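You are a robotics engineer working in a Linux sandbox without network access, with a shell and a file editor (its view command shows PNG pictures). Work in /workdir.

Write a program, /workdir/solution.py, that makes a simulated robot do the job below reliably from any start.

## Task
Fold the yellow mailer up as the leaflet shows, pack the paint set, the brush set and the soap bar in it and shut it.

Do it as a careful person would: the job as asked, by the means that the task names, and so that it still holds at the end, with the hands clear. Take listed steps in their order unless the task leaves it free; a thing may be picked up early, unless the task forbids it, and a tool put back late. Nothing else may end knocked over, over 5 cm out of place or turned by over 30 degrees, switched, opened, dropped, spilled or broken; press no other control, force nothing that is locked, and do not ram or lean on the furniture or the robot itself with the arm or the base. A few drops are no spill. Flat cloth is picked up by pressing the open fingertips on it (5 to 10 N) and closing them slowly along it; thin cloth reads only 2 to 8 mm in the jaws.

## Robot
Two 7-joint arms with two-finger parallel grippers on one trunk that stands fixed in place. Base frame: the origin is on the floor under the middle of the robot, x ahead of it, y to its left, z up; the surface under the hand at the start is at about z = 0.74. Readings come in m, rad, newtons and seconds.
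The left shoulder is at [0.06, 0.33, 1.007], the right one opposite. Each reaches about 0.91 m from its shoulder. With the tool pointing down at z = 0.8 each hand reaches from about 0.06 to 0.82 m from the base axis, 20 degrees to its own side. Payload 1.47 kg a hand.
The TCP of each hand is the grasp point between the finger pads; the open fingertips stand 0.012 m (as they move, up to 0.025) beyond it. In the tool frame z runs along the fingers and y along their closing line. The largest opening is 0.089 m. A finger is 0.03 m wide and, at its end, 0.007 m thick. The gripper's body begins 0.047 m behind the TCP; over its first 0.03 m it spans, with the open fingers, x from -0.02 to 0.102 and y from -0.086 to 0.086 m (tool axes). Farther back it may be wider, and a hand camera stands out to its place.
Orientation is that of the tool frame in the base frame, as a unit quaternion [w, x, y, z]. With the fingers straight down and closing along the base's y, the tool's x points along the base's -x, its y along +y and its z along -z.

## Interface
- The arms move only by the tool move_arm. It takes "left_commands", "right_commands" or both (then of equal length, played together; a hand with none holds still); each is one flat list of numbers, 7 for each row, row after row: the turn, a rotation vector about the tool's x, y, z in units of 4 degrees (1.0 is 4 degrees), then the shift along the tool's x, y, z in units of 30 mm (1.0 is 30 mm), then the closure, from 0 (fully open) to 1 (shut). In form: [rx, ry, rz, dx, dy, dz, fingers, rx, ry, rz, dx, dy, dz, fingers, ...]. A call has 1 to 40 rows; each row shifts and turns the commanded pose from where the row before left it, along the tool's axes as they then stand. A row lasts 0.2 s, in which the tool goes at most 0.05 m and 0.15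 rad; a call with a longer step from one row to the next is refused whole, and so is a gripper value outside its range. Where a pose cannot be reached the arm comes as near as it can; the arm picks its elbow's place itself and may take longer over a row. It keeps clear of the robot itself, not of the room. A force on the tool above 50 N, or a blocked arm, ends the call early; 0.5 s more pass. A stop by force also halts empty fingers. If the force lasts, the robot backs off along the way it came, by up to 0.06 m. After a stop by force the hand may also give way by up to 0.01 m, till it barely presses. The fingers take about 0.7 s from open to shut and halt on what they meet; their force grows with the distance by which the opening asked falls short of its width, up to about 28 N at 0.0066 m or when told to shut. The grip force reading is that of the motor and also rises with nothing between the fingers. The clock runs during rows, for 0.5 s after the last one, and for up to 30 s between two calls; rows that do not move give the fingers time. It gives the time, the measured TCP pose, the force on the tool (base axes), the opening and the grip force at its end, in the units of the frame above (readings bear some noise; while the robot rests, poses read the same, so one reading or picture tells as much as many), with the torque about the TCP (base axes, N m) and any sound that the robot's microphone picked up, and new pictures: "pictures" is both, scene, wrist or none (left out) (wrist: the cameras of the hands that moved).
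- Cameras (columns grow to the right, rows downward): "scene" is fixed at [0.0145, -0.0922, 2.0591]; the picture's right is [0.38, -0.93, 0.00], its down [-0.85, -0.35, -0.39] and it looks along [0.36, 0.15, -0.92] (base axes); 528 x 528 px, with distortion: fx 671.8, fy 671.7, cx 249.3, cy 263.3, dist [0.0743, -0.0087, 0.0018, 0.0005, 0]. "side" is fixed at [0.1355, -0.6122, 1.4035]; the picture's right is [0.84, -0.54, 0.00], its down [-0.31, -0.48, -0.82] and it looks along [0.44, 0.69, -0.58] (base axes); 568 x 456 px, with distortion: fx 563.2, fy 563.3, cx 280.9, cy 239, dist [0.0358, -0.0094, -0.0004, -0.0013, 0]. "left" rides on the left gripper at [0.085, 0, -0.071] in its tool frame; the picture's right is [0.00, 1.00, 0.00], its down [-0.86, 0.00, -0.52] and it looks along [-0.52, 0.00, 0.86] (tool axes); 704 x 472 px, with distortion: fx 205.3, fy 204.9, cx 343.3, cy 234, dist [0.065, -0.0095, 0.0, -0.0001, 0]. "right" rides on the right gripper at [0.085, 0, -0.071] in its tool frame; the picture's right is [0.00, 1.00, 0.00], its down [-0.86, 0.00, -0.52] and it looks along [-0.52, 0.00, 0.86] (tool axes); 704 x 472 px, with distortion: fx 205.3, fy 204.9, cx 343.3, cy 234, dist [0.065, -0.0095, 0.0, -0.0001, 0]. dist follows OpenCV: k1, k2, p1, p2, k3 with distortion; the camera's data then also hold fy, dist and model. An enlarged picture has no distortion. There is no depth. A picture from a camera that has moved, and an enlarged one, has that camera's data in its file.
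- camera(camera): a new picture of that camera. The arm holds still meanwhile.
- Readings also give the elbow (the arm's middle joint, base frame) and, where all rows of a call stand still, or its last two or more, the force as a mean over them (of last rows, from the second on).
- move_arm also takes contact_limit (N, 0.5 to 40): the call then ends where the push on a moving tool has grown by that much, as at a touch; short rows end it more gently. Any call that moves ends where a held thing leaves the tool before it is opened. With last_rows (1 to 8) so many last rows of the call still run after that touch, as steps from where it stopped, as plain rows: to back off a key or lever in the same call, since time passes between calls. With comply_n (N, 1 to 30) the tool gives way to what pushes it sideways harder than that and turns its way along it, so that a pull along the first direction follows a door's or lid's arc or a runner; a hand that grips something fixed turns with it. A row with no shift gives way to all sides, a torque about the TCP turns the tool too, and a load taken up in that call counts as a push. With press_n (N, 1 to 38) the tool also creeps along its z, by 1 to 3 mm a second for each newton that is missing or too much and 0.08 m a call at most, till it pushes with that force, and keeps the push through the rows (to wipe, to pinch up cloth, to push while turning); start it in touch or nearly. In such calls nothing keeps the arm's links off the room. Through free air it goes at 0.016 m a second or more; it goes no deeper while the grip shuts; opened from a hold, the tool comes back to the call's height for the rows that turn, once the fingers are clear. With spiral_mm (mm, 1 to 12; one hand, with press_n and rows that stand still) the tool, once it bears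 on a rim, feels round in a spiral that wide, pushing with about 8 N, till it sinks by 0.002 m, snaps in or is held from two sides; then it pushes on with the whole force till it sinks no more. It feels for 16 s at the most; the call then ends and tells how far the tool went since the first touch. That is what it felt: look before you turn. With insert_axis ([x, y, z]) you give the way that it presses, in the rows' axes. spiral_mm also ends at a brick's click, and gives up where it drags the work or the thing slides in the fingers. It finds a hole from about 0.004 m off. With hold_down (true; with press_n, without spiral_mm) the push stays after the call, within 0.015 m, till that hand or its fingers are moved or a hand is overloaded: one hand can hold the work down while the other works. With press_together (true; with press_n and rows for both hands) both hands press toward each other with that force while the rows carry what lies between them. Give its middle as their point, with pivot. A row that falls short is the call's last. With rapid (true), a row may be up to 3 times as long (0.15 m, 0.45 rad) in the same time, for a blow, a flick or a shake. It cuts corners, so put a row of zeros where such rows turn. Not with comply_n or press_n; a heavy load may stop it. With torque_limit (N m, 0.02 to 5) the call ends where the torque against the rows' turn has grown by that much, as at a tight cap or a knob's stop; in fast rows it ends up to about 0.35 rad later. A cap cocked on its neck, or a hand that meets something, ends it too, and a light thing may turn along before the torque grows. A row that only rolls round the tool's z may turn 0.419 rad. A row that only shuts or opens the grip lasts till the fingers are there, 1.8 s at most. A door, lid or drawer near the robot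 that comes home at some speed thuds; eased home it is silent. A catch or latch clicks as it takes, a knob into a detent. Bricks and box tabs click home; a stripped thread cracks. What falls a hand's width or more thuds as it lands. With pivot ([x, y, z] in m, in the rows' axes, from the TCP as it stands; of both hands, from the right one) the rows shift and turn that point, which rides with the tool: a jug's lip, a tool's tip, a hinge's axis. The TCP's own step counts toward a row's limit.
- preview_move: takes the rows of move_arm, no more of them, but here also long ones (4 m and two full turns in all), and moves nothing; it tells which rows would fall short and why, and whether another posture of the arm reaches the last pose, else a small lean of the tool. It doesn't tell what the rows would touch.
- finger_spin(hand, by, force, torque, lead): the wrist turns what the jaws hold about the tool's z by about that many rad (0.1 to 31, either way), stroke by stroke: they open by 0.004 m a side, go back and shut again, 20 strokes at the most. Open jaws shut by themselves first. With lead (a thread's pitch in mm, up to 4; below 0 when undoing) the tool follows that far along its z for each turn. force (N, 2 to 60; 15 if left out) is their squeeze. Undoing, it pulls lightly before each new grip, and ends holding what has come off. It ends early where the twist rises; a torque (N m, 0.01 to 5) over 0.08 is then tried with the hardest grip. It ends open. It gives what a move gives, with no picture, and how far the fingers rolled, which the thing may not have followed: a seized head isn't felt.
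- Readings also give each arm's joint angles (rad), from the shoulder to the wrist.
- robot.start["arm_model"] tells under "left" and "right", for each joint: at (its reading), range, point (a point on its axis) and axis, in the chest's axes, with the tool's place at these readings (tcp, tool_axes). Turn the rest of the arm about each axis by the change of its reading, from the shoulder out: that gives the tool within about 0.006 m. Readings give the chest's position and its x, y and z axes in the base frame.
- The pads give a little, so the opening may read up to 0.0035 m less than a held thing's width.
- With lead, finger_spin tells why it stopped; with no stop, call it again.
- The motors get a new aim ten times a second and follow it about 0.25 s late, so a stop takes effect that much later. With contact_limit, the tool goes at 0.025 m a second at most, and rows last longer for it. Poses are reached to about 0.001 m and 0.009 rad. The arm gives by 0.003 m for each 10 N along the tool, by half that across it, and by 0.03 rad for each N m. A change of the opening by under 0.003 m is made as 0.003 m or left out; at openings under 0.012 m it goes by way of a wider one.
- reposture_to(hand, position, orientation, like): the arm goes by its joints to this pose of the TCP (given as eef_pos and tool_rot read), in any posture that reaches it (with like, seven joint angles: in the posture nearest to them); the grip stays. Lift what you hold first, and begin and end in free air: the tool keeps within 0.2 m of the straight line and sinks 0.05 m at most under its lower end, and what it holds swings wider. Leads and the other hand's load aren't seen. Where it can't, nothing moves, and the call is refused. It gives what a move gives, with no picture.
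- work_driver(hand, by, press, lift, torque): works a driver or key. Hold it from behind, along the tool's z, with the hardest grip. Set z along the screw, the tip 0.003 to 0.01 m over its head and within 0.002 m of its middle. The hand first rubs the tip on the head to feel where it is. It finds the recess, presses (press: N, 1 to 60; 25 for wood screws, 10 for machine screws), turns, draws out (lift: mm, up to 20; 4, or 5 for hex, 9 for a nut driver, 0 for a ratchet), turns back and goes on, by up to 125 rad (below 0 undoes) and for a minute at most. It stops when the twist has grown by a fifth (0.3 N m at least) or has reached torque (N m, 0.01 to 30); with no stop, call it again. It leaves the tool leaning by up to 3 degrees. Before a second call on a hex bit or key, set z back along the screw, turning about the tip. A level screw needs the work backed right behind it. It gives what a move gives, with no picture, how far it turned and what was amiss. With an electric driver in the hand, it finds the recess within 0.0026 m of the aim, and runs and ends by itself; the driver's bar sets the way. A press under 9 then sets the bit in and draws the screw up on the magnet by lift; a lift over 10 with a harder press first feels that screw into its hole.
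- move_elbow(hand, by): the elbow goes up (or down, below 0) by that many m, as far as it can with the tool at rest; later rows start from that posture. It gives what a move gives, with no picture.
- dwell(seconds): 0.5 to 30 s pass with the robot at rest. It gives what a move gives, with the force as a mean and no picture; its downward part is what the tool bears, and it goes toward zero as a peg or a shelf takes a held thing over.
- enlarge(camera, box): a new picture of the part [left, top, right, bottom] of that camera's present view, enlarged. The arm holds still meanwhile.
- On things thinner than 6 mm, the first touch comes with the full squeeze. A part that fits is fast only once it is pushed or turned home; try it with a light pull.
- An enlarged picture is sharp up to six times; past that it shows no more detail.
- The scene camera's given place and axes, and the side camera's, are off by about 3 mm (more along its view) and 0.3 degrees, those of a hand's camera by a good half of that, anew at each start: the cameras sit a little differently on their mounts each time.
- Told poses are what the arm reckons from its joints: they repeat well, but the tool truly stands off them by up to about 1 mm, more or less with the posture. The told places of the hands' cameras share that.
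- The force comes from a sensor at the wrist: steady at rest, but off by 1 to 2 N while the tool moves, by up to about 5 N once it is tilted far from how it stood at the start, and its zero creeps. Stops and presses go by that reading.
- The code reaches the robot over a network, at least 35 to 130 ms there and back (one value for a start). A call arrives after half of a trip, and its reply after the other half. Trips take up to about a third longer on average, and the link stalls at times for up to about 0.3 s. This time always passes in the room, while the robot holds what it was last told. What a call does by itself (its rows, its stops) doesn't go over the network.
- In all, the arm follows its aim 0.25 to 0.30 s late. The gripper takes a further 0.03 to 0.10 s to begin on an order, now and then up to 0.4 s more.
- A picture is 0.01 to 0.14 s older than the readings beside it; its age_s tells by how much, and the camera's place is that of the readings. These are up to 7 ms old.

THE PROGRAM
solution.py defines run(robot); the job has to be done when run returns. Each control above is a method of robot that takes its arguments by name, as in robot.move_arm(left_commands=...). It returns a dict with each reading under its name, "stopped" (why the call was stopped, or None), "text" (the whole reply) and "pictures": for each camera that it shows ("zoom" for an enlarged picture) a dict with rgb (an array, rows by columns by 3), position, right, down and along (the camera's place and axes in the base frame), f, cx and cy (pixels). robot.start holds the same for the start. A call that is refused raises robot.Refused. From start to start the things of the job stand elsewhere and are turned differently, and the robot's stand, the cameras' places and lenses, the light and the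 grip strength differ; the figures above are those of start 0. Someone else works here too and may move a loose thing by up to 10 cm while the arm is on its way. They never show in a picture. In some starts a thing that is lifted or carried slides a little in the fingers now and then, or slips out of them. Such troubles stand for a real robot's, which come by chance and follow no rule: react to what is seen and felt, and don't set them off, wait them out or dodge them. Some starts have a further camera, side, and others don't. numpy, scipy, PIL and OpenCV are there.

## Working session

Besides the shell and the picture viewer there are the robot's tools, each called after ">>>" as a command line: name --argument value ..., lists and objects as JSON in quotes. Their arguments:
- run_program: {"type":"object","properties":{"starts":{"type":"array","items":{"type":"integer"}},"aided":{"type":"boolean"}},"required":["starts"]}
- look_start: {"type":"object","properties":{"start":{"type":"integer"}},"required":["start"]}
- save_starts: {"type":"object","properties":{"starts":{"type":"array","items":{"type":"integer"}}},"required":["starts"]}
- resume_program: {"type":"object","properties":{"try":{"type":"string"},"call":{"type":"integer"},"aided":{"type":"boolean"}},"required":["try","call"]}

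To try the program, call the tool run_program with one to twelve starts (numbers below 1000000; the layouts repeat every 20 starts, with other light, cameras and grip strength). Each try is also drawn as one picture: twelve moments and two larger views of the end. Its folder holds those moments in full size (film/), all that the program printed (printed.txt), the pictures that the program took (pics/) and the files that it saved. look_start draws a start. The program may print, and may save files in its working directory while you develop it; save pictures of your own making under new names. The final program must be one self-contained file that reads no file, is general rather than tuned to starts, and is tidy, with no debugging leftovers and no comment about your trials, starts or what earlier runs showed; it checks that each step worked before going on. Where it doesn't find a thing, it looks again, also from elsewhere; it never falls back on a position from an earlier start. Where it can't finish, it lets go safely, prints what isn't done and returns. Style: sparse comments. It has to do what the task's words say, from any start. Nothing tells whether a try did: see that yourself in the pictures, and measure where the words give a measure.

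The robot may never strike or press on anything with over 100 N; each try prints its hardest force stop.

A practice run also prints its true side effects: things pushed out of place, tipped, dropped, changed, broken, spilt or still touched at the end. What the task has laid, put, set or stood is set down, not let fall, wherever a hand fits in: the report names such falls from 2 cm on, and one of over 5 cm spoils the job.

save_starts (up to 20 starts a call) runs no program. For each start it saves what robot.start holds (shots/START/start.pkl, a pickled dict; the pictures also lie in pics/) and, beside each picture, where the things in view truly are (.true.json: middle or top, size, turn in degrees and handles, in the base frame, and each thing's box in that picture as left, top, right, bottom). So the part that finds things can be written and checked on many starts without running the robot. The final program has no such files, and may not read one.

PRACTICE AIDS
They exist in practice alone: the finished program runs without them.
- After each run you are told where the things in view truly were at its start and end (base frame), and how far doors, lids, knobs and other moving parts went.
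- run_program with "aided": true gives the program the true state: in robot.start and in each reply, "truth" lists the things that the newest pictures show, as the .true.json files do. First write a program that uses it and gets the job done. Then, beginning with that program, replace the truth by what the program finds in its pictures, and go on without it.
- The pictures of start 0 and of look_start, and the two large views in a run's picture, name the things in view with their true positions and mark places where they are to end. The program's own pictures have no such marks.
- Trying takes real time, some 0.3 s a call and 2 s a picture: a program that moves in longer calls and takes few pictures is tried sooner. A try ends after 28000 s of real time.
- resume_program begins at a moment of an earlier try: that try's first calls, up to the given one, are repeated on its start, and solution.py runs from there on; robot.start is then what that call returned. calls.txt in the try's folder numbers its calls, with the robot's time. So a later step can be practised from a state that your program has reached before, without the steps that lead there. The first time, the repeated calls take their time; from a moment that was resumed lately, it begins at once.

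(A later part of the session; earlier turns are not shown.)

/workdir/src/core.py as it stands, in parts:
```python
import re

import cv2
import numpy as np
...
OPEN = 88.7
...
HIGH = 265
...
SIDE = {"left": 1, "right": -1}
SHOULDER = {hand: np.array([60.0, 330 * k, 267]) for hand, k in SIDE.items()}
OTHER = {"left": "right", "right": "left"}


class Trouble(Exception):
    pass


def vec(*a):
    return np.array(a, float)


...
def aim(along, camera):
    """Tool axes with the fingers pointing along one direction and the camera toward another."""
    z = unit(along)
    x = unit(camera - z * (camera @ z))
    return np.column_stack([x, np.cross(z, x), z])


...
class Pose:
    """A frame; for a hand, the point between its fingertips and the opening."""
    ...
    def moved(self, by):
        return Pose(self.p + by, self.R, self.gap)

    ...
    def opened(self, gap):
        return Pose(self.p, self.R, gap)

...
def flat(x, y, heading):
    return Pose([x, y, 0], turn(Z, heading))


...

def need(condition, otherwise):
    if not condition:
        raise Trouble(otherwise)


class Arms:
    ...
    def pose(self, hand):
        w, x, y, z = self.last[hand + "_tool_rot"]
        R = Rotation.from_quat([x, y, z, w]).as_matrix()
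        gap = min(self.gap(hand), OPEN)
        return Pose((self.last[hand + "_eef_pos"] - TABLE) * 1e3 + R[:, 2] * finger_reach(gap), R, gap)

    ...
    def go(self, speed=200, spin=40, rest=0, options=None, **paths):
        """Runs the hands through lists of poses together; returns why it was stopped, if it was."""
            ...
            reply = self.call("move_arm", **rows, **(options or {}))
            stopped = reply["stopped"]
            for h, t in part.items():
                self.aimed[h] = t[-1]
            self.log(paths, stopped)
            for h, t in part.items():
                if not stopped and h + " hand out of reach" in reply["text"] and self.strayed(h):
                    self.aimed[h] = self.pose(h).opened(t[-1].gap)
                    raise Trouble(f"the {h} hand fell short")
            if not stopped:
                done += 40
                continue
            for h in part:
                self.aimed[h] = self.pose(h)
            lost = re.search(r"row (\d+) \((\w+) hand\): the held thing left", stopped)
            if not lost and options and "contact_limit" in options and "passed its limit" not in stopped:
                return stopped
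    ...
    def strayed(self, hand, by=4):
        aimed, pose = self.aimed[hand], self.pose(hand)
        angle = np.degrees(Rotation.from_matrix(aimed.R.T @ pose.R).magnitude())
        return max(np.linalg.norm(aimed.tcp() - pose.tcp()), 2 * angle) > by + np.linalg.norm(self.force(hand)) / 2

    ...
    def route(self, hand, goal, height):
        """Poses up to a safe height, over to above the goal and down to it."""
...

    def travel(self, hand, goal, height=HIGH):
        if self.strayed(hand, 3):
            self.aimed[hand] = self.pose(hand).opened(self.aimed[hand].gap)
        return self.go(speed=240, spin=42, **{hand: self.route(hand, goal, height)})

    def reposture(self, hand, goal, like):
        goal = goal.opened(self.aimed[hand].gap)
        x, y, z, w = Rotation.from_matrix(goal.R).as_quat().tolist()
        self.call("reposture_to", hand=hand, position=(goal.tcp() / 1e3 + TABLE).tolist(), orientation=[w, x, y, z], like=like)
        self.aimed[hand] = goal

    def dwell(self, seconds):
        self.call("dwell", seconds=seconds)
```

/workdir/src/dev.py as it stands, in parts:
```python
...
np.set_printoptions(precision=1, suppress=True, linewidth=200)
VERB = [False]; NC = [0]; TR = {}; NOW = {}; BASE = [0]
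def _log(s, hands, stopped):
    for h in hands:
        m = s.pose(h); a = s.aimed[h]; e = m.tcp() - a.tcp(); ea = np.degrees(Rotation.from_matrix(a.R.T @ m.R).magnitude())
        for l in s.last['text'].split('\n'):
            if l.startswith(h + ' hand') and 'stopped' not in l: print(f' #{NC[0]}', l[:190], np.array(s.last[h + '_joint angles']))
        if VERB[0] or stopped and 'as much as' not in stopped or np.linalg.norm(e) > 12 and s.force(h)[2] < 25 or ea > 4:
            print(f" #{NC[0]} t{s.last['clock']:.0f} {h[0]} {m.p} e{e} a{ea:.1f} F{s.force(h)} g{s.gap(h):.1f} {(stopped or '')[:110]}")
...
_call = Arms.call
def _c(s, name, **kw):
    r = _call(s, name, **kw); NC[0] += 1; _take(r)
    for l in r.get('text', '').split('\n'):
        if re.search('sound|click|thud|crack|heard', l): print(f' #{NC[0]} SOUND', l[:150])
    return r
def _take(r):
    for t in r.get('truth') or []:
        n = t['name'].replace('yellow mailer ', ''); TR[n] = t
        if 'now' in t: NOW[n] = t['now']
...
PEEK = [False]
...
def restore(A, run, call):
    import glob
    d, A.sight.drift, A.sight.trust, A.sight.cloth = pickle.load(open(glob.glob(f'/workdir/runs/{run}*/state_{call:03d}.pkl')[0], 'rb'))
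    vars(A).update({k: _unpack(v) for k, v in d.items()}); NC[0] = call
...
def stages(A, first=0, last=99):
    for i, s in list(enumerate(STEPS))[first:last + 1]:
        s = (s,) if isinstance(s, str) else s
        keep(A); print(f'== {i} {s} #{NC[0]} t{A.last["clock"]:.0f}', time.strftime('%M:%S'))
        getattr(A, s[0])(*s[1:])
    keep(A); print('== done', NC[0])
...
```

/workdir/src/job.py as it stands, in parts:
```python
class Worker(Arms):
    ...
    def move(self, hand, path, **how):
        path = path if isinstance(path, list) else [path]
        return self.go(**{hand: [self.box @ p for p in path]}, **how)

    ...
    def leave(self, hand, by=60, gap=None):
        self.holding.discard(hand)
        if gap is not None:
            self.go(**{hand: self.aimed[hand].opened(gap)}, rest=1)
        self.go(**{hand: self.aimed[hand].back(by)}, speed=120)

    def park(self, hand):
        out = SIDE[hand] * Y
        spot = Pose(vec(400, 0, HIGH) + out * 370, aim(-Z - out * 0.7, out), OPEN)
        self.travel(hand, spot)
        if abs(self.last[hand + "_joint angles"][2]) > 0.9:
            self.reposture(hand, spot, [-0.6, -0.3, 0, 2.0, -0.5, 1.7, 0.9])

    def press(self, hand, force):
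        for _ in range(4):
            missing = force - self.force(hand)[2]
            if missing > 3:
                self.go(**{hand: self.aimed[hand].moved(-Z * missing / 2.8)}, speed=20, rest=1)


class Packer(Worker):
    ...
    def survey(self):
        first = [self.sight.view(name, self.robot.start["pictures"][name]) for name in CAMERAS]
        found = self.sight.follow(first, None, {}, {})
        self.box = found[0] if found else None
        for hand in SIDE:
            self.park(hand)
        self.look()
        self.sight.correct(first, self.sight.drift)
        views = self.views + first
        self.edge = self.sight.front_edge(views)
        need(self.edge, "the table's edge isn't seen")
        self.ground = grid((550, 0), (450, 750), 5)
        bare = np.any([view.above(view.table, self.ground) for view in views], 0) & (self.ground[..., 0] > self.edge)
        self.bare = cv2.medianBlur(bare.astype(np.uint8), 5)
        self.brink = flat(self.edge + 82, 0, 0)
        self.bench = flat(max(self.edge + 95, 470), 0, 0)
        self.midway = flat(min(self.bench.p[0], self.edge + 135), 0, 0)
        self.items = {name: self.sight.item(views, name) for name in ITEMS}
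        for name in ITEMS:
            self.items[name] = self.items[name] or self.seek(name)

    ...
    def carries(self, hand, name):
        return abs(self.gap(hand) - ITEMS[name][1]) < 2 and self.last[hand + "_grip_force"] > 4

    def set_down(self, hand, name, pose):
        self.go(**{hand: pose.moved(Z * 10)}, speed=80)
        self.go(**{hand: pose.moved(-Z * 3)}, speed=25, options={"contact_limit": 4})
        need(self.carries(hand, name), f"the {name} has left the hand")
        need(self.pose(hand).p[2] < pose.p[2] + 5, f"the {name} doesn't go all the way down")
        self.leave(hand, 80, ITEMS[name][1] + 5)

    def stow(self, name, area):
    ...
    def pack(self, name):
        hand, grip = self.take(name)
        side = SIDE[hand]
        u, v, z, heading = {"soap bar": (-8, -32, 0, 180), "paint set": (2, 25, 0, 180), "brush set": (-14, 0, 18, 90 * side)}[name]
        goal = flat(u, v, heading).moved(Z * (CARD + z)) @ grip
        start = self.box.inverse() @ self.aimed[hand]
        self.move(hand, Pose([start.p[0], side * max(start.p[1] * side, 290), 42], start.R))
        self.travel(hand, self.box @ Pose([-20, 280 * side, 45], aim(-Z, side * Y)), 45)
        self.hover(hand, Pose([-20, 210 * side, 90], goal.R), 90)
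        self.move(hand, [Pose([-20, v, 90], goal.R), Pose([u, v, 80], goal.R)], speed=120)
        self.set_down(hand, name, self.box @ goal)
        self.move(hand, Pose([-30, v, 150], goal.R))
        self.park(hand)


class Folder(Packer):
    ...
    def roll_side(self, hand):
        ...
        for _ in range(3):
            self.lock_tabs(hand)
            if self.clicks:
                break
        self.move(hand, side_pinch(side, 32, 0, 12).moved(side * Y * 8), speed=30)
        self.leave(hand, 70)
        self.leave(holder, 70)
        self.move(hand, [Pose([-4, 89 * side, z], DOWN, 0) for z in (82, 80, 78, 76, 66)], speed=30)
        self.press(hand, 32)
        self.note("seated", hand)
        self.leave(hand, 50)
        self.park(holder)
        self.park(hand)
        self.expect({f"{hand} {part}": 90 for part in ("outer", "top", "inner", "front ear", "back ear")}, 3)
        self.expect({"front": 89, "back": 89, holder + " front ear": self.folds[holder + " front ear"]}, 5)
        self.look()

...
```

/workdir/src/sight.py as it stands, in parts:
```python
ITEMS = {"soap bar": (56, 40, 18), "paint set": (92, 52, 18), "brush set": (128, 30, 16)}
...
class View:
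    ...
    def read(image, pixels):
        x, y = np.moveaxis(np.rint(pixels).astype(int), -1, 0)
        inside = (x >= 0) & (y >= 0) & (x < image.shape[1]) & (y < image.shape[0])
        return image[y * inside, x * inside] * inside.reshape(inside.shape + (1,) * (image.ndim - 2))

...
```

```bash
cd /workdir; python3 - <<'E'
s=open('src/job.py').read()
s=s.replace('self.press(hand, 32)','self.press(hand, 27)')
s=s.replace('''        self.go(**{hand: pose.moved(-Z * 3)}, speed=25, options={"contact_limit": 4})
        need(self.carries(hand, name), f"the {name} has left the hand")
        need(self.pose(hand).p[2] < pose.p[2] + 5, f"the {name} doesn't go all the way down")
        self.leave(hand, 80, ITEMS[name][1] + 5)
''','''        self.go(**{hand: pose.moved(-Z * 3)}, speed=12, options={"contact_limit": 3})
        need(self.carries(hand, name), f"the {name} has left the hand")
        need(self.pose(hand).p[2] < pose.p[2] + 5, f"the {name} doesn't go all the way down")
        self.leave(hand, 30, ITEMS[name][1] + 6)
''')
s=s.replace('''{"soap bar": (-8, -32, 0, 180), "paint set": (2, 25, 0, 180), "brush set": (-14, 0, 18, 90 * side)}''','''{"soap bar": (-8, -20, 0, 180), "paint set": (0, 18, 0, 180), "brush set": (-14, 0, 18, 90 * side)}''')
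s=s.replace('''        self.move(hand, Pose([-30, v, 150], goal.R))
''','''        if name == "soap bar":
            # Pushed aside, it leaves room for the fingers that bring the paint set.
            self.move(hand, [Pose([u, 22, 36], goal.R, 0), Pose([u, 22, 10], goal.R), Pose([u, -13, 10], goal.R), Pose([u, -5, 10], goal.R)], speed=40)
        self.move(hand, Pose([-30, 0, 150], goal.R))
''')
open('src/job.py','w').write(s)
E
./mk <<'E'
def trial(A):
    restore(A,'045_start0',248); A.clicks=0; PEEK[0]=True
    stages(A,8)
E
```

```text
(no output)
```

>>> resume_program --try "045_start0" --call 248 --aided true

```text
start 0: the program ran to its end; ended at 652 s after 76 calls; force stops 0; side effects: none; picture: runs/046_start0/film.png
truly, at the start (base frame, m): yellow mailer middle [0.45, 0.025, 0.741], turned -92.0 degrees; paint set middle [0.398, 0.343, 0.749], turned -175.0 degrees; yellow mailer inside top [0.454, 0.025, 0.743], turned -92.0 degrees; brush set middle [0.649, -0.24, 0.748], turned -14.0 degrees; soap bar middle [0.6, 0.2, 0.749], turned 167.0 degrees; yellow mailer left wall top middle [0.454, 0.185, 0.741], turned to 0.0 degrees (shut 90.0, open 0.0); yellow mailer left inner wall middle [0.455, 0.219, 0.741], turned to 0.0 degrees (shut 90.0, open 0.0); yellow mailer left outer wall middle [0.453, 0.15, 0.741], turned to 0.0 degrees (shut 90.0, open 0.0); yellow mailer left front ear middle [0.361, 0.145, 0.741], turned to -0.0 degrees (shut 90.0, open 0.0); yellow mailer right front ear middle [0.354, -0.09, 0.741], turned to -0.0 degrees (shut 90.0, open 0.0); yellow mailer right outer wall middle [0.446, -0.1, 0.741], turned to 0.0 degrees (shut 90.0, open 0.0); yellow mailer right wall top middle [0.445, -0.135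, 0.741], turned to 0.0 degrees (shut 90.0, open 0.0); yellow mailer right inner wall middle [0.444, -0.169, 0.741], turned to 0.0 degrees (shut 90.0, open 0.0); yellow mailer left back ear middle [0.545, 0.14, 0.741], turned to 0.0 degrees (shut 90.0, open 0.0); yellow mailer front wall middle [0.357, 0.028, 0.741], turned to 0.0 degrees (shut 90.0, open 0.0); yellow mailer right back ear middle [0.538, -0.095, 0.741], turned to 0.0 degrees (shut 90.0, open 0.0)
truly, at the end (base frame, m): yellow mailer middle [0.472, 0.0, 0.741], turned -90.0 degrees; paint set middle [0.471, 0.016, 0.752], turned 1.0 degrees; yellow mailer inside top [0.476, 0.0, 0.743], turned -90.0 degrees; brush set middle [0.457, -0.004, 0.769], turned 90.0 degrees; soap bar middle [0.461, -0.048, 0.752], turned -1.0 degrees; yellow mailer tuck flap middle [0.45, 0.0, 0.927], turned to 0.0 degrees (shut 90.0, open 0.0); yellow mailer right lid wing middle [0.479, -0.084, 0.842], turned to 85.8 degrees (shut 90.0, open 0.0); yellow mailer right wall top middle [0.472, -0.09, 0.804], turned to 92.8 degrees (shut 90.0, open 0.0); yellow mailer lid middle [0.498, 0.0, 0.854], turned to 32.7 degrees (shut 90.0, open 0.0); yellow mailer right front ear middle [0.438, -0.09, 0.772], turned to 89.5 degrees (shut 90.0, open 0.0); yellow mailer right outer wall middle [0.472, -0.094, 0.773], turned to 89.6 degrees (shut 90.0, open 0.0); yellow mailer right inner wall middle [0.472, -0.086, 0.773], turned to 86.5 degrees (shut 90.0, open 0.0); yellow mailer front wall middle [0.41, 0.0, 0.773], turned to 89.4 degrees (shut 90.0, open 0.0); yellow mailer left lid wing middle [0.478, 0.084, 0.842], turned to 85.8 degrees (shut 90.0, open 0.0); yellow mailer left wall top middle [0.471, 0.09, 0.804], turned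 to 92.9 degrees (shut 90.0, open 0.0); yellow mailer left front ear middle [0.437, 0.09, 0.772], turned to 89.5 degrees (shut 90.0, open 0.0)
truly, parts that move: yellow mailer left wall top turns from 90 (shut) to 0 (open) degrees: 0 at the start, 0 to 98.5 on the way, 92.9 at the end; yellow mailer left inner wall turns from 90 (shut) to 0 (open) degrees: 0 at the start, 0 to 109.1 on the way, 86.4 at the end; yellow mailer left outer wall turns from 90 (shut) to 0 (open) degrees: 0 at the start, 0 to 90.4 on the way, 89.6 at the end; yellow mailer left front ear turns from 90 (shut) to 0 (open) degrees: -0 at the start, -0 to 90.1 on the way, 89.5 at the end; yellow mailer right front ear turns from 90 (shut) to 0 (open) degrees: -0 at the start, -0 to 102.3 on the way, 89.5 at the end; yellow mailer right outer wall turns from 90 (shut) to 0 (open) degrees: 0 at the start, 0 to 92.7 on the way, 89.6 at the end; yellow mailer right wall top turns from 90 (shut) to 0 (open) degrees: 0 at the start, 0 to 98.7 on the way, 92.8 at the end; yellow mailer right inner wall turns from 90 (shut) to 0 (open) degrees: 0 at the start, 0 to 109 on the way, 86.5 at the end
== 8 ('pack', 'soap bar') #248 t482 29:57
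  look #259 0.95 [469.7   3.5   0.2] err [-0.3 -0.5  0.2]  li:86/90 lt:93 ri:86/90 rt:93
== 9 ('pack', 'paint set') #268 t528 30:39
  look #279 0.97 [469.5   0.8   0.3] err [-0.5 -1.2  0.3]  li:86/90 lt:93 ri:86/90 rt:93
== 10 ('pack', 'brush set') #287 t568 31:19
  look #298 0.97 [470.2   1.1   0.5] err [ 0.2 -0.9  0.5]  li:86/90 lt:93 ri:86/90 rt:93
== 11 ('fold_wings',) #306 t596 31:46
  look #310 0.95 [469.9   1.1   0.4] err [-0.1 -0.9  0.4]  li:86/90 lt:93 rt:93
 #321 right hand out of reach, approached as far as the arm can: row 8 (row 8: joint 1, 5 at its end (1 is at the shoulder); short by 0.008 m and 0.052 rad) [ 3.1  0.7 -2.4  2.5  3.1 -0.4 -1.9]
 #321 t651 r [ 400.8 -145.7  264.9] e[-18.4 228.9   4.9] a96.5 F[-0.5  0.3 -1.7] g34.3 
TROUBLE #321 the right hand fell short [ 0.1 -0.3 -0.5  2.3  0.4  1.4  1.1] [ 3.1  0.7 -2.4  2.5  3.1 -0.4 -1.9]
lw:86 lt:93 lid:33 ri:86 rw:86 rt:93
```

```bash
cd /workdir; python3 - <<'E'
s=open('src/core.py').read()
s=s.replace('''class Trouble(Exception):
    pass
''','''class Trouble(Exception):
    pass


class OutOfReach(Trouble):
    pass
''')
s=s.replace('raise Trouble(f"the {h} hand fell short")','raise OutOfReach(f"the {h} hand fell short")')
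old=s[s.index('    def travel(self'):s.index('    def reposture(self')]
new='''    def travel(self, hand, goal, height=HIGH):
        if self.strayed(hand, 3):
            self.aimed[hand] = self.pose(hand).opened(self.aimed[hand].gap)
        try:
            self.go(speed=240, spin=42, **{hand: self.route(hand, goal, height)})
        except OutOfReach:
            self.unwind(hand)
            self.go(speed=240, spin=42, **{hand: self.route(hand, goal, HIGH)})

    def unwind(self, hand):
        """Brings the arm to its resting posture by its joints."""
        pose = self.aimed[hand]
        if abs(pose.p[1]) < 300:
            with suppress(OutOfReach):
                self.go(**{hand: pose.moved(Z * max(0, HIGH + 60 - pose.p[2]))})
        self.reposture(hand, resting(hand), REST)

'''
s=s.replace(old,new)
s=s.replace('import re\n','import re\nfrom contextlib import suppress\n')
s=s.replace('''OTHER = {''','''REST = [0.1, -0.3, -0.5, 2.3, 0.4, 1.4, 1.1]
OTHER = {''')
s=s.replace('''def need(condition''','''def resting(hand):
    out = SIDE[hand] * Y
    return Pose(vec(400, 0, HIGH) + out * 370, aim(-Z - out * 0.7, out), OPEN)


def need(condition''')
open('src/core.py','w').write(s)
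s=open('src/job.py').read()
old=s[s.index('    def park(self'):s.index('    def press(self')]
new='''    def park(self, hand):
        self.travel(hand, resting(hand))
        if np.abs(np.subtract(self.last[hand + "_joint angles"], REST)).max() > 0.5:
            self.unwind(hand)

'''
s=s.replace(old,new)
s=s.replace('self.bench = flat(max(self.edge + 95, 470), 0, 0)','self.bench = flat(np.clip(520, self.edge + 95, self.edge + 300), 0, 0)')
open('src/job.py','w').write(s)
s=open('src/dev.py').read()
s=s.replace('''        if VERB[0] or stopped''','''        q = np.array(s.last[h + '_joint angles']); near = (np.minimum(q - LO, HI - q) < 0.2).any()
        if near or JOINTS[0]: print(f' #{NC[0]} {h[0]} q', np.array2string(q, precision=2))
        if VERB[0] or stopped''')
s=s.replace('VERB = [False];','JOINTS = [False]; HI = np.array([3.054, 2.06, 3.054, 3.16, 3.054, 3.1, 3.054]); LO = -np.array([3.054, 2.02, 3.054, 0.05, 3.054, 1.66, 3.054])\nVERB = [False];')
s=s.replace('''    r = _call(s, name, **kw); NC[0] += 1; _take(r)
''','''    r = _call(s, name, **kw); NC[0] += 1; _take(r)
    if name == 'reposture_to' and (JOINTS[0] or kw['like'] == REST): print(f' #{NC[0]} reposture', kw['hand'], np.array(r[kw['hand'] + '_joint angles']))
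''')
open('src/dev.py','w').write(s)
E
./mk <<'E'
def trial(A):
    restore(A,'046_start0',306); A.clicks=0; PEEK[0]=True; JOINTS[0]=True
    stages(A,11)
E
```

```text
(no output)
```

>>> resume_program --try "046_start0" --call 306 --aided true

```text
start 0: the program ran to its end; ended at 745 s after 54 calls; force stops 0; side effects: none; picture: runs/047_start0/film.png
truly, at the start (base frame, m): yellow mailer middle [0.45, 0.025, 0.741], turned -92.0 degrees; paint set middle [0.398, 0.343, 0.749], turned -175.0 degrees; yellow mailer inside top [0.454, 0.025, 0.743], turned -92.0 degrees; brush set middle [0.649, -0.24, 0.748], turned -14.0 degrees; soap bar middle [0.6, 0.2, 0.749], turned 167.0 degrees; yellow mailer left wall top middle [0.454, 0.185, 0.741], turned to 0.0 degrees (shut 90.0, open 0.0); yellow mailer left inner wall middle [0.455, 0.219, 0.741], turned to 0.0 degrees (shut 90.0, open 0.0); yellow mailer left outer wall middle [0.453, 0.15, 0.741], turned to 0.0 degrees (shut 90.0, open 0.0); yellow mailer left front ear middle [0.361, 0.145, 0.741], turned to -0.0 degrees (shut 90.0, open 0.0); yellow mailer right front ear middle [0.354, -0.09, 0.741], turned to -0.0 degrees (shut 90.0, open 0.0); yellow mailer right outer wall middle [0.446, -0.1, 0.741], turned to 0.0 degrees (shut 90.0, open 0.0); yellow mailer right wall top middle [0.445, -0.135, 0.741], turned to 0.0 degrees (shut 90.0, open 0.0); yellow mailer right inner wall middle [0.444, -0.169, 0.741], turned to 0.0 degrees (shut 90.0, open 0.0); yellow mailer left back ear middle [0.545, 0.14, 0.741], turned to 0.0 degrees (shut 90.0, open 0.0); yellow mailer front wall middle [0.357, 0.028, 0.741], turned to 0.0 degrees (shut 90.0, open 0.0); yellow mailer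 right back ear middle [0.538, -0.095, 0.741], turned to 0.0 degrees (shut 90.0, open 0.0)
truly, at the end (base frame, m): yellow mailer left wall top middle [0.473, 0.091, 0.804], turned to 92.9 degrees (shut 90.0, open 0.0); yellow mailer right wall top middle [0.475, -0.089, 0.804], turned to 93.8 degrees (shut 90.0, open 0.0); yellow mailer left outer wall middle [0.473, 0.094, 0.773], turned to 89.6 degrees (shut 90.0, open 0.0); yellow mailer right outer wall middle [0.475, -0.093, 0.773], turned to 89.6 degrees (shut 90.0, open 0.0); yellow mailer left inner wall middle [0.473, 0.087, 0.773], turned to 86.5 degrees (shut 90.0, open 0.0); yellow mailer right lid wing middle [0.475, -0.082, 0.779], turned to 89.0 degrees (shut 90.0, open 0.0); yellow mailer right inner wall middle [0.475, -0.086, 0.773], turned to 85.5 degrees (shut 90.0, open 0.0); yellow mailer lid middle [0.474, 0.001, 0.802], turned to 91.2 degrees (shut 90.0, open 0.0); yellow mailer front wall middle [0.412, 0.0, 0.773], turned to 89.4 degrees (shut 90.0, open 0.0); yellow mailer tuck flap middle [0.415, 0.0, 0.772], turned to 88.3 degrees (shut 90.0, open 0.0)
truly, parts that move: yellow mailer left wall top turns from 90 (shut) to 0 (open) degrees: 0 at the start, 0 to 93 on the way, 92.9 at the end; yellow mailer left inner wall turns from 90 (shut) to 0 (open) degrees: 0 at the start, 0 to 86.5 on the way, 86.5 at the end; yellow mailer left outer wall turns from 90 (shut) to 0 (open) degrees: 0 at the start, 0 to 89.6 on the way, 89.6 at the end; yellow mailer left front ear turns from 90 (shut) to 0 (open) degrees: -0 at the start, -0 to 89.5 on the way, 89.5 at the end; yellow mailer right front ear turns from 90 (shut) to 0 (open) degrees: -0 at the start, -0 to -0 on the way, -0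 at the end; yellow mailer right outer wall turns from 90 (shut) to 0 (open) degrees: 0 at the start, 0 to 89.6 on the way, 89.6 at the end; yellow mailer right wall top turns from 90 (shut) to 0 (open) degrees: 0 at the start, 0 to 94.6 on the way, 93.8 at the end; yellow mailer right inner wall turns from 90 (shut) to 0 (open) degrees: 0 at the start, 0 to 86.5 on the way, 85.5 at the end
ulder); short by 0.008 m and 0.052 rad) [ 3.1  0.7 -2.4  2.5  3.  -0.4 -1.9]
 #321 r q [ 3.07  0.67 -2.4   2.46  3.04 -0.41 -1.88]
 #321 t652 r [ 401.3 -146.   264.2] e[-17.8 228.5   4.2] a96.3 F[ 0.  -0.2 -2. ] g34.3 
 #322 right hand out of reach, approached as far as the arm can: row 1 (row 1: joint 1, 5 at its end (1 is at the shoulder); short by 0.011 m and 0.0 rad) [ 3.1  0.7 -2.4  2.4  3.1 -0.5 -1.9]
 #322 r q [ 3.06  0.68 -2.42  2.41  3.06 -0.46 -1.93]
 #322 t653 r [ 392.1 -145.9  291.8] e[ -9.3   0.2 -33.3] a0.7 F[-0.8  0.2 -1.8] g88.7 
 #323 reposture right [ 0.1 -0.3 -0.6  2.3  0.4  1.4  1.1]
 #324 r q [ 0.13 -0.33 -0.56  2.25  0.39  1.43  1.08]
  look #327 0.83 [471.9  -0.9   0.2] err [-0.1 -0.9  0.2]  li:86/90 lw:85 lt:93 lid:31/35 ri:86/90 rw:85 rt:93
== 12 ('shut_lid',) #327 t660 37:41
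 #328 r q [0.36 0.11 0.03 2.34 0.51 0.63 1.54]
  look #331 0.92 [472.   -0.8  -0.1] err [ 0.  -0.8 -0.1]  li:86/90 lw:85 lt:93 lid:31/34 ri:86/90 rw:85 rt:93
 #332 r q [0.36 0.11 0.03 2.34 0.51 0.62 1.54]
 #333 r q [0.37 0.19 0.05 2.34 0.56 0.55 1.52]
 #334 r q [0.36 0.19 0.05 2.34 0.57 0.55 1.51]
 #335 r q [0.36 0.19 0.05 2.34 0.57 0.55 1.5 ]
 #336 l q [ 0.36  0.37 -0.57  2.37  1.5   1.83 -0.16]
 #337 l q [ 0.5   0.34 -0.5   2.39  1.66  1.71 -0.14]
 #338 l q [ 0.49  0.34 -0.51  2.39  1.65  1.72 -0.14]
 #339 l q [ 0.47  0.5  -0.48  2.41  1.67  1.78 -2.02]
 #341 l q [ 0.48  0.38 -0.49  2.42  1.65  1.73 -1.11]
 #342 l q [ 0.47  0.39 -0.49  2.42  1.65  1.74 -1.12]
 #343 l q [ 0.39  0.43 -0.59  2.4   1.51  1.85 -1.15]
 #344 l q [ 0.79  0.27 -0.27  1.75  0.13  1.23 -1.1 ]
 #345 l q [ 0.84  0.17 -0.22  2.1   0.11  0.97 -1.02]
 #346 l q [ 0.91 -0.01 -0.21  2.48 -0.77  0.41 -0.2 ]
   tuck #348 l [-29.5  47.9 106.2] g42.2 F[-2.6  0.1  2.4] [474.   1.   0.] back:90.6 front:89.5 lfe:89.5 li:86.4 lw:88.2 lo:89.6 lt:92.9 lid:55.8 ri:85.5 rw:88.2 ro:89.6 rt:93.8 tuck:107.1 
 #349 l q [ 0.93  0.04 -0.19  2.52 -1.48  0.44  0.52]
 #350 l q [ 0.82  0.13 -0.12  2.4  -0.16  0.5  -0.73]
   shut #352 l [-56.8  47.6  57.6] g66.0 F[-0.7  0.4  2.9] [474.   1.   0.] back:91.1 front:89.3 lfe:89.5 li:86.5 lw:89.0 lo:89.6 lt:92.9 lid:90.9 ri:85.5 rw:89.0 ro:89.6 rt:93.8 tuck:88.7 
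 #354 l q [ 0.82  0.03 -0.1   2.39 -0.16  0.62 -0.73]
 #355 l q [ 0.1  -0.33 -0.54  2.25  0.4   1.43  1.08]
 #356 r q [0.35 0.1  0.02 2.35 0.51 0.63 1.55]
 #357 r q [ 0.1  -0.33 -0.53  2.26  0.4   1.43  1.07]
  look #360 0.94 [473.8   0.    0.2] err [-0.2 -1.  -0.8]  li:86/90 lt:93 ri:86/90 rt:94/90
== done 360
```

```bash
cd /workdir; dev/log | cut -c1-260 | head -32
```

```text
== 11 ('fold_wings',) #306 t596 36:10
 #307 l q [ 0.35  0.09 -0.03  1.93  0.22  1.08 -1.33]
  look #310 0.96 [470.    1.    0.3] err [ 0.  -1.   0.3]  li:86/90 lt:93 ri:86/90 rt:93
 #311 l q [ 0.35  0.09 -0.03  1.93  0.22  1.08 -1.33]
 #312 r q [ 1.26  0.16 -0.98  1.91  0.35  1.12 -1.44]
 #313 l q [ 0.36  0.17 -0.01  2.02  0.24  0.89 -1.35]
 #313 r q [ 1.2   0.28 -0.9   2.    0.49  0.97 -1.53]
 #314 l q [ 0.36  0.17 -0.01  2.02  0.24  0.9  -1.35]
 #314 r q [ 1.2   0.27 -0.9   2.    0.48  0.97 -1.52]
 #315 l q [ 0.67  0.14  0.28  2.67 -2.02  1.06  2.86]
 #315 r q [ 2.38  1.2  -1.11  2.8   0.5  -0.39  1.27]
 #317 l q [ 0.67  0.13  0.28  2.67 -2.01  1.04  2.85]
 #317 r q [ 2.38  1.21 -1.1   2.8   0.51 -0.38  1.27]
 #318 l q [ 0.74 -0.01  0.36  2.76 -1.84  1.05  2.81]
 #318 r q [ 2.32  0.87 -0.84  2.71  1.43 -0.58  0.35]
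 #319 l q [ 1.   -0.96 -1.14  2.27 -0.23  1.36  1.69]
 #320 reposture left [ 0.1 -0.3 -0.5  2.3  0.4  1.4  1.1]
 #321 right hand out of reach, approached as far as the arm can: row 8 (row 8: joint 1, 5 at its end (1 is at the shoulder); short by 0.008 m and 0.052 rad) [ 3.1  0.7 -2.4  2.5  3.  -0.4 -1.9]
 #321 r q [ 3.07  0.67 -2.4   2.46  3.04 -0.41 -1.88]
 #321 t652 r [ 401.3 -146.   264.2] e[-17.8 228.5   4.2] a96.3 F[ 0.  -0.2 -2. ] g34.3 
 #322 right hand out of reach, approached as far as the arm can: row 1 (row 1: joint 1, 5 at its end (1 is at the shoulder); short by 0.011 m and 0.0 rad) [ 3.1  0.7 -2.4  2.4  3.1 -0.5 -1.9]
 #322 r q [ 3.06  0.68 -2.42  2.41  3.06 -0.46 -1.93]
 #322 t653 r [ 392.1 -145.9  291.8] e[ -9.3   0.2 -33.3] a0.7 F[-0.8  0.2 -1.8] g88.7 
 #323 reposture right [ 0.1 -0.3 -0.6  2.3  0.4  1.4  1.1]
 #324 r q [ 0.13 -0.33 -0.56  2.25  0.39  1.43  1.08]
  look #327 0.83 [471.9  -0.9   0.2] err [-0.1 -0.9  0.2]  li:86/90 lw:85 lt:93 lid:31/35 ri:86/90 rw:85 rt:93
== 12 ('shut_lid',) #327 t660 37:41
 #328 r q [0.36 0.11 0.03 2.34 0.51 0.63 1.54]
  look #331 0.92 [472.   -0.8  -0.1] err [ 0.  -0.8 -0.1]  li:86/90 lw:85 lt:93 lid:31/34 ri:86/90 rw:85 rt:93
 #332 r q [0.36 0.11 0.03 2.34 0.51 0.62 1.54]
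 #333 r q [0.37 0.19 0.05 2.34 0.56 0.55 1.52]
 #334 r q [0.36 0.19 0.05 2.34 0.57 0.55 1.51]
```

```bash
cd /workdir && wc -l src/*.py && cat mk && ls
```

```text
  269 src/core.py
   80 src/dev.py
  132 src/fold.py
  395 src/job.py
  272 src/sight.py
 1148 total
#!/bin/bash
cd /workdir; cat src/core.py src/fold.py src/sight.py src/job.py src/dev.py - > solution.py; python3 -m py_compile solution.py
__pycache__
dev
mk
pics
runs
shots
solution.py
src
start0
state_ears.pkl
```

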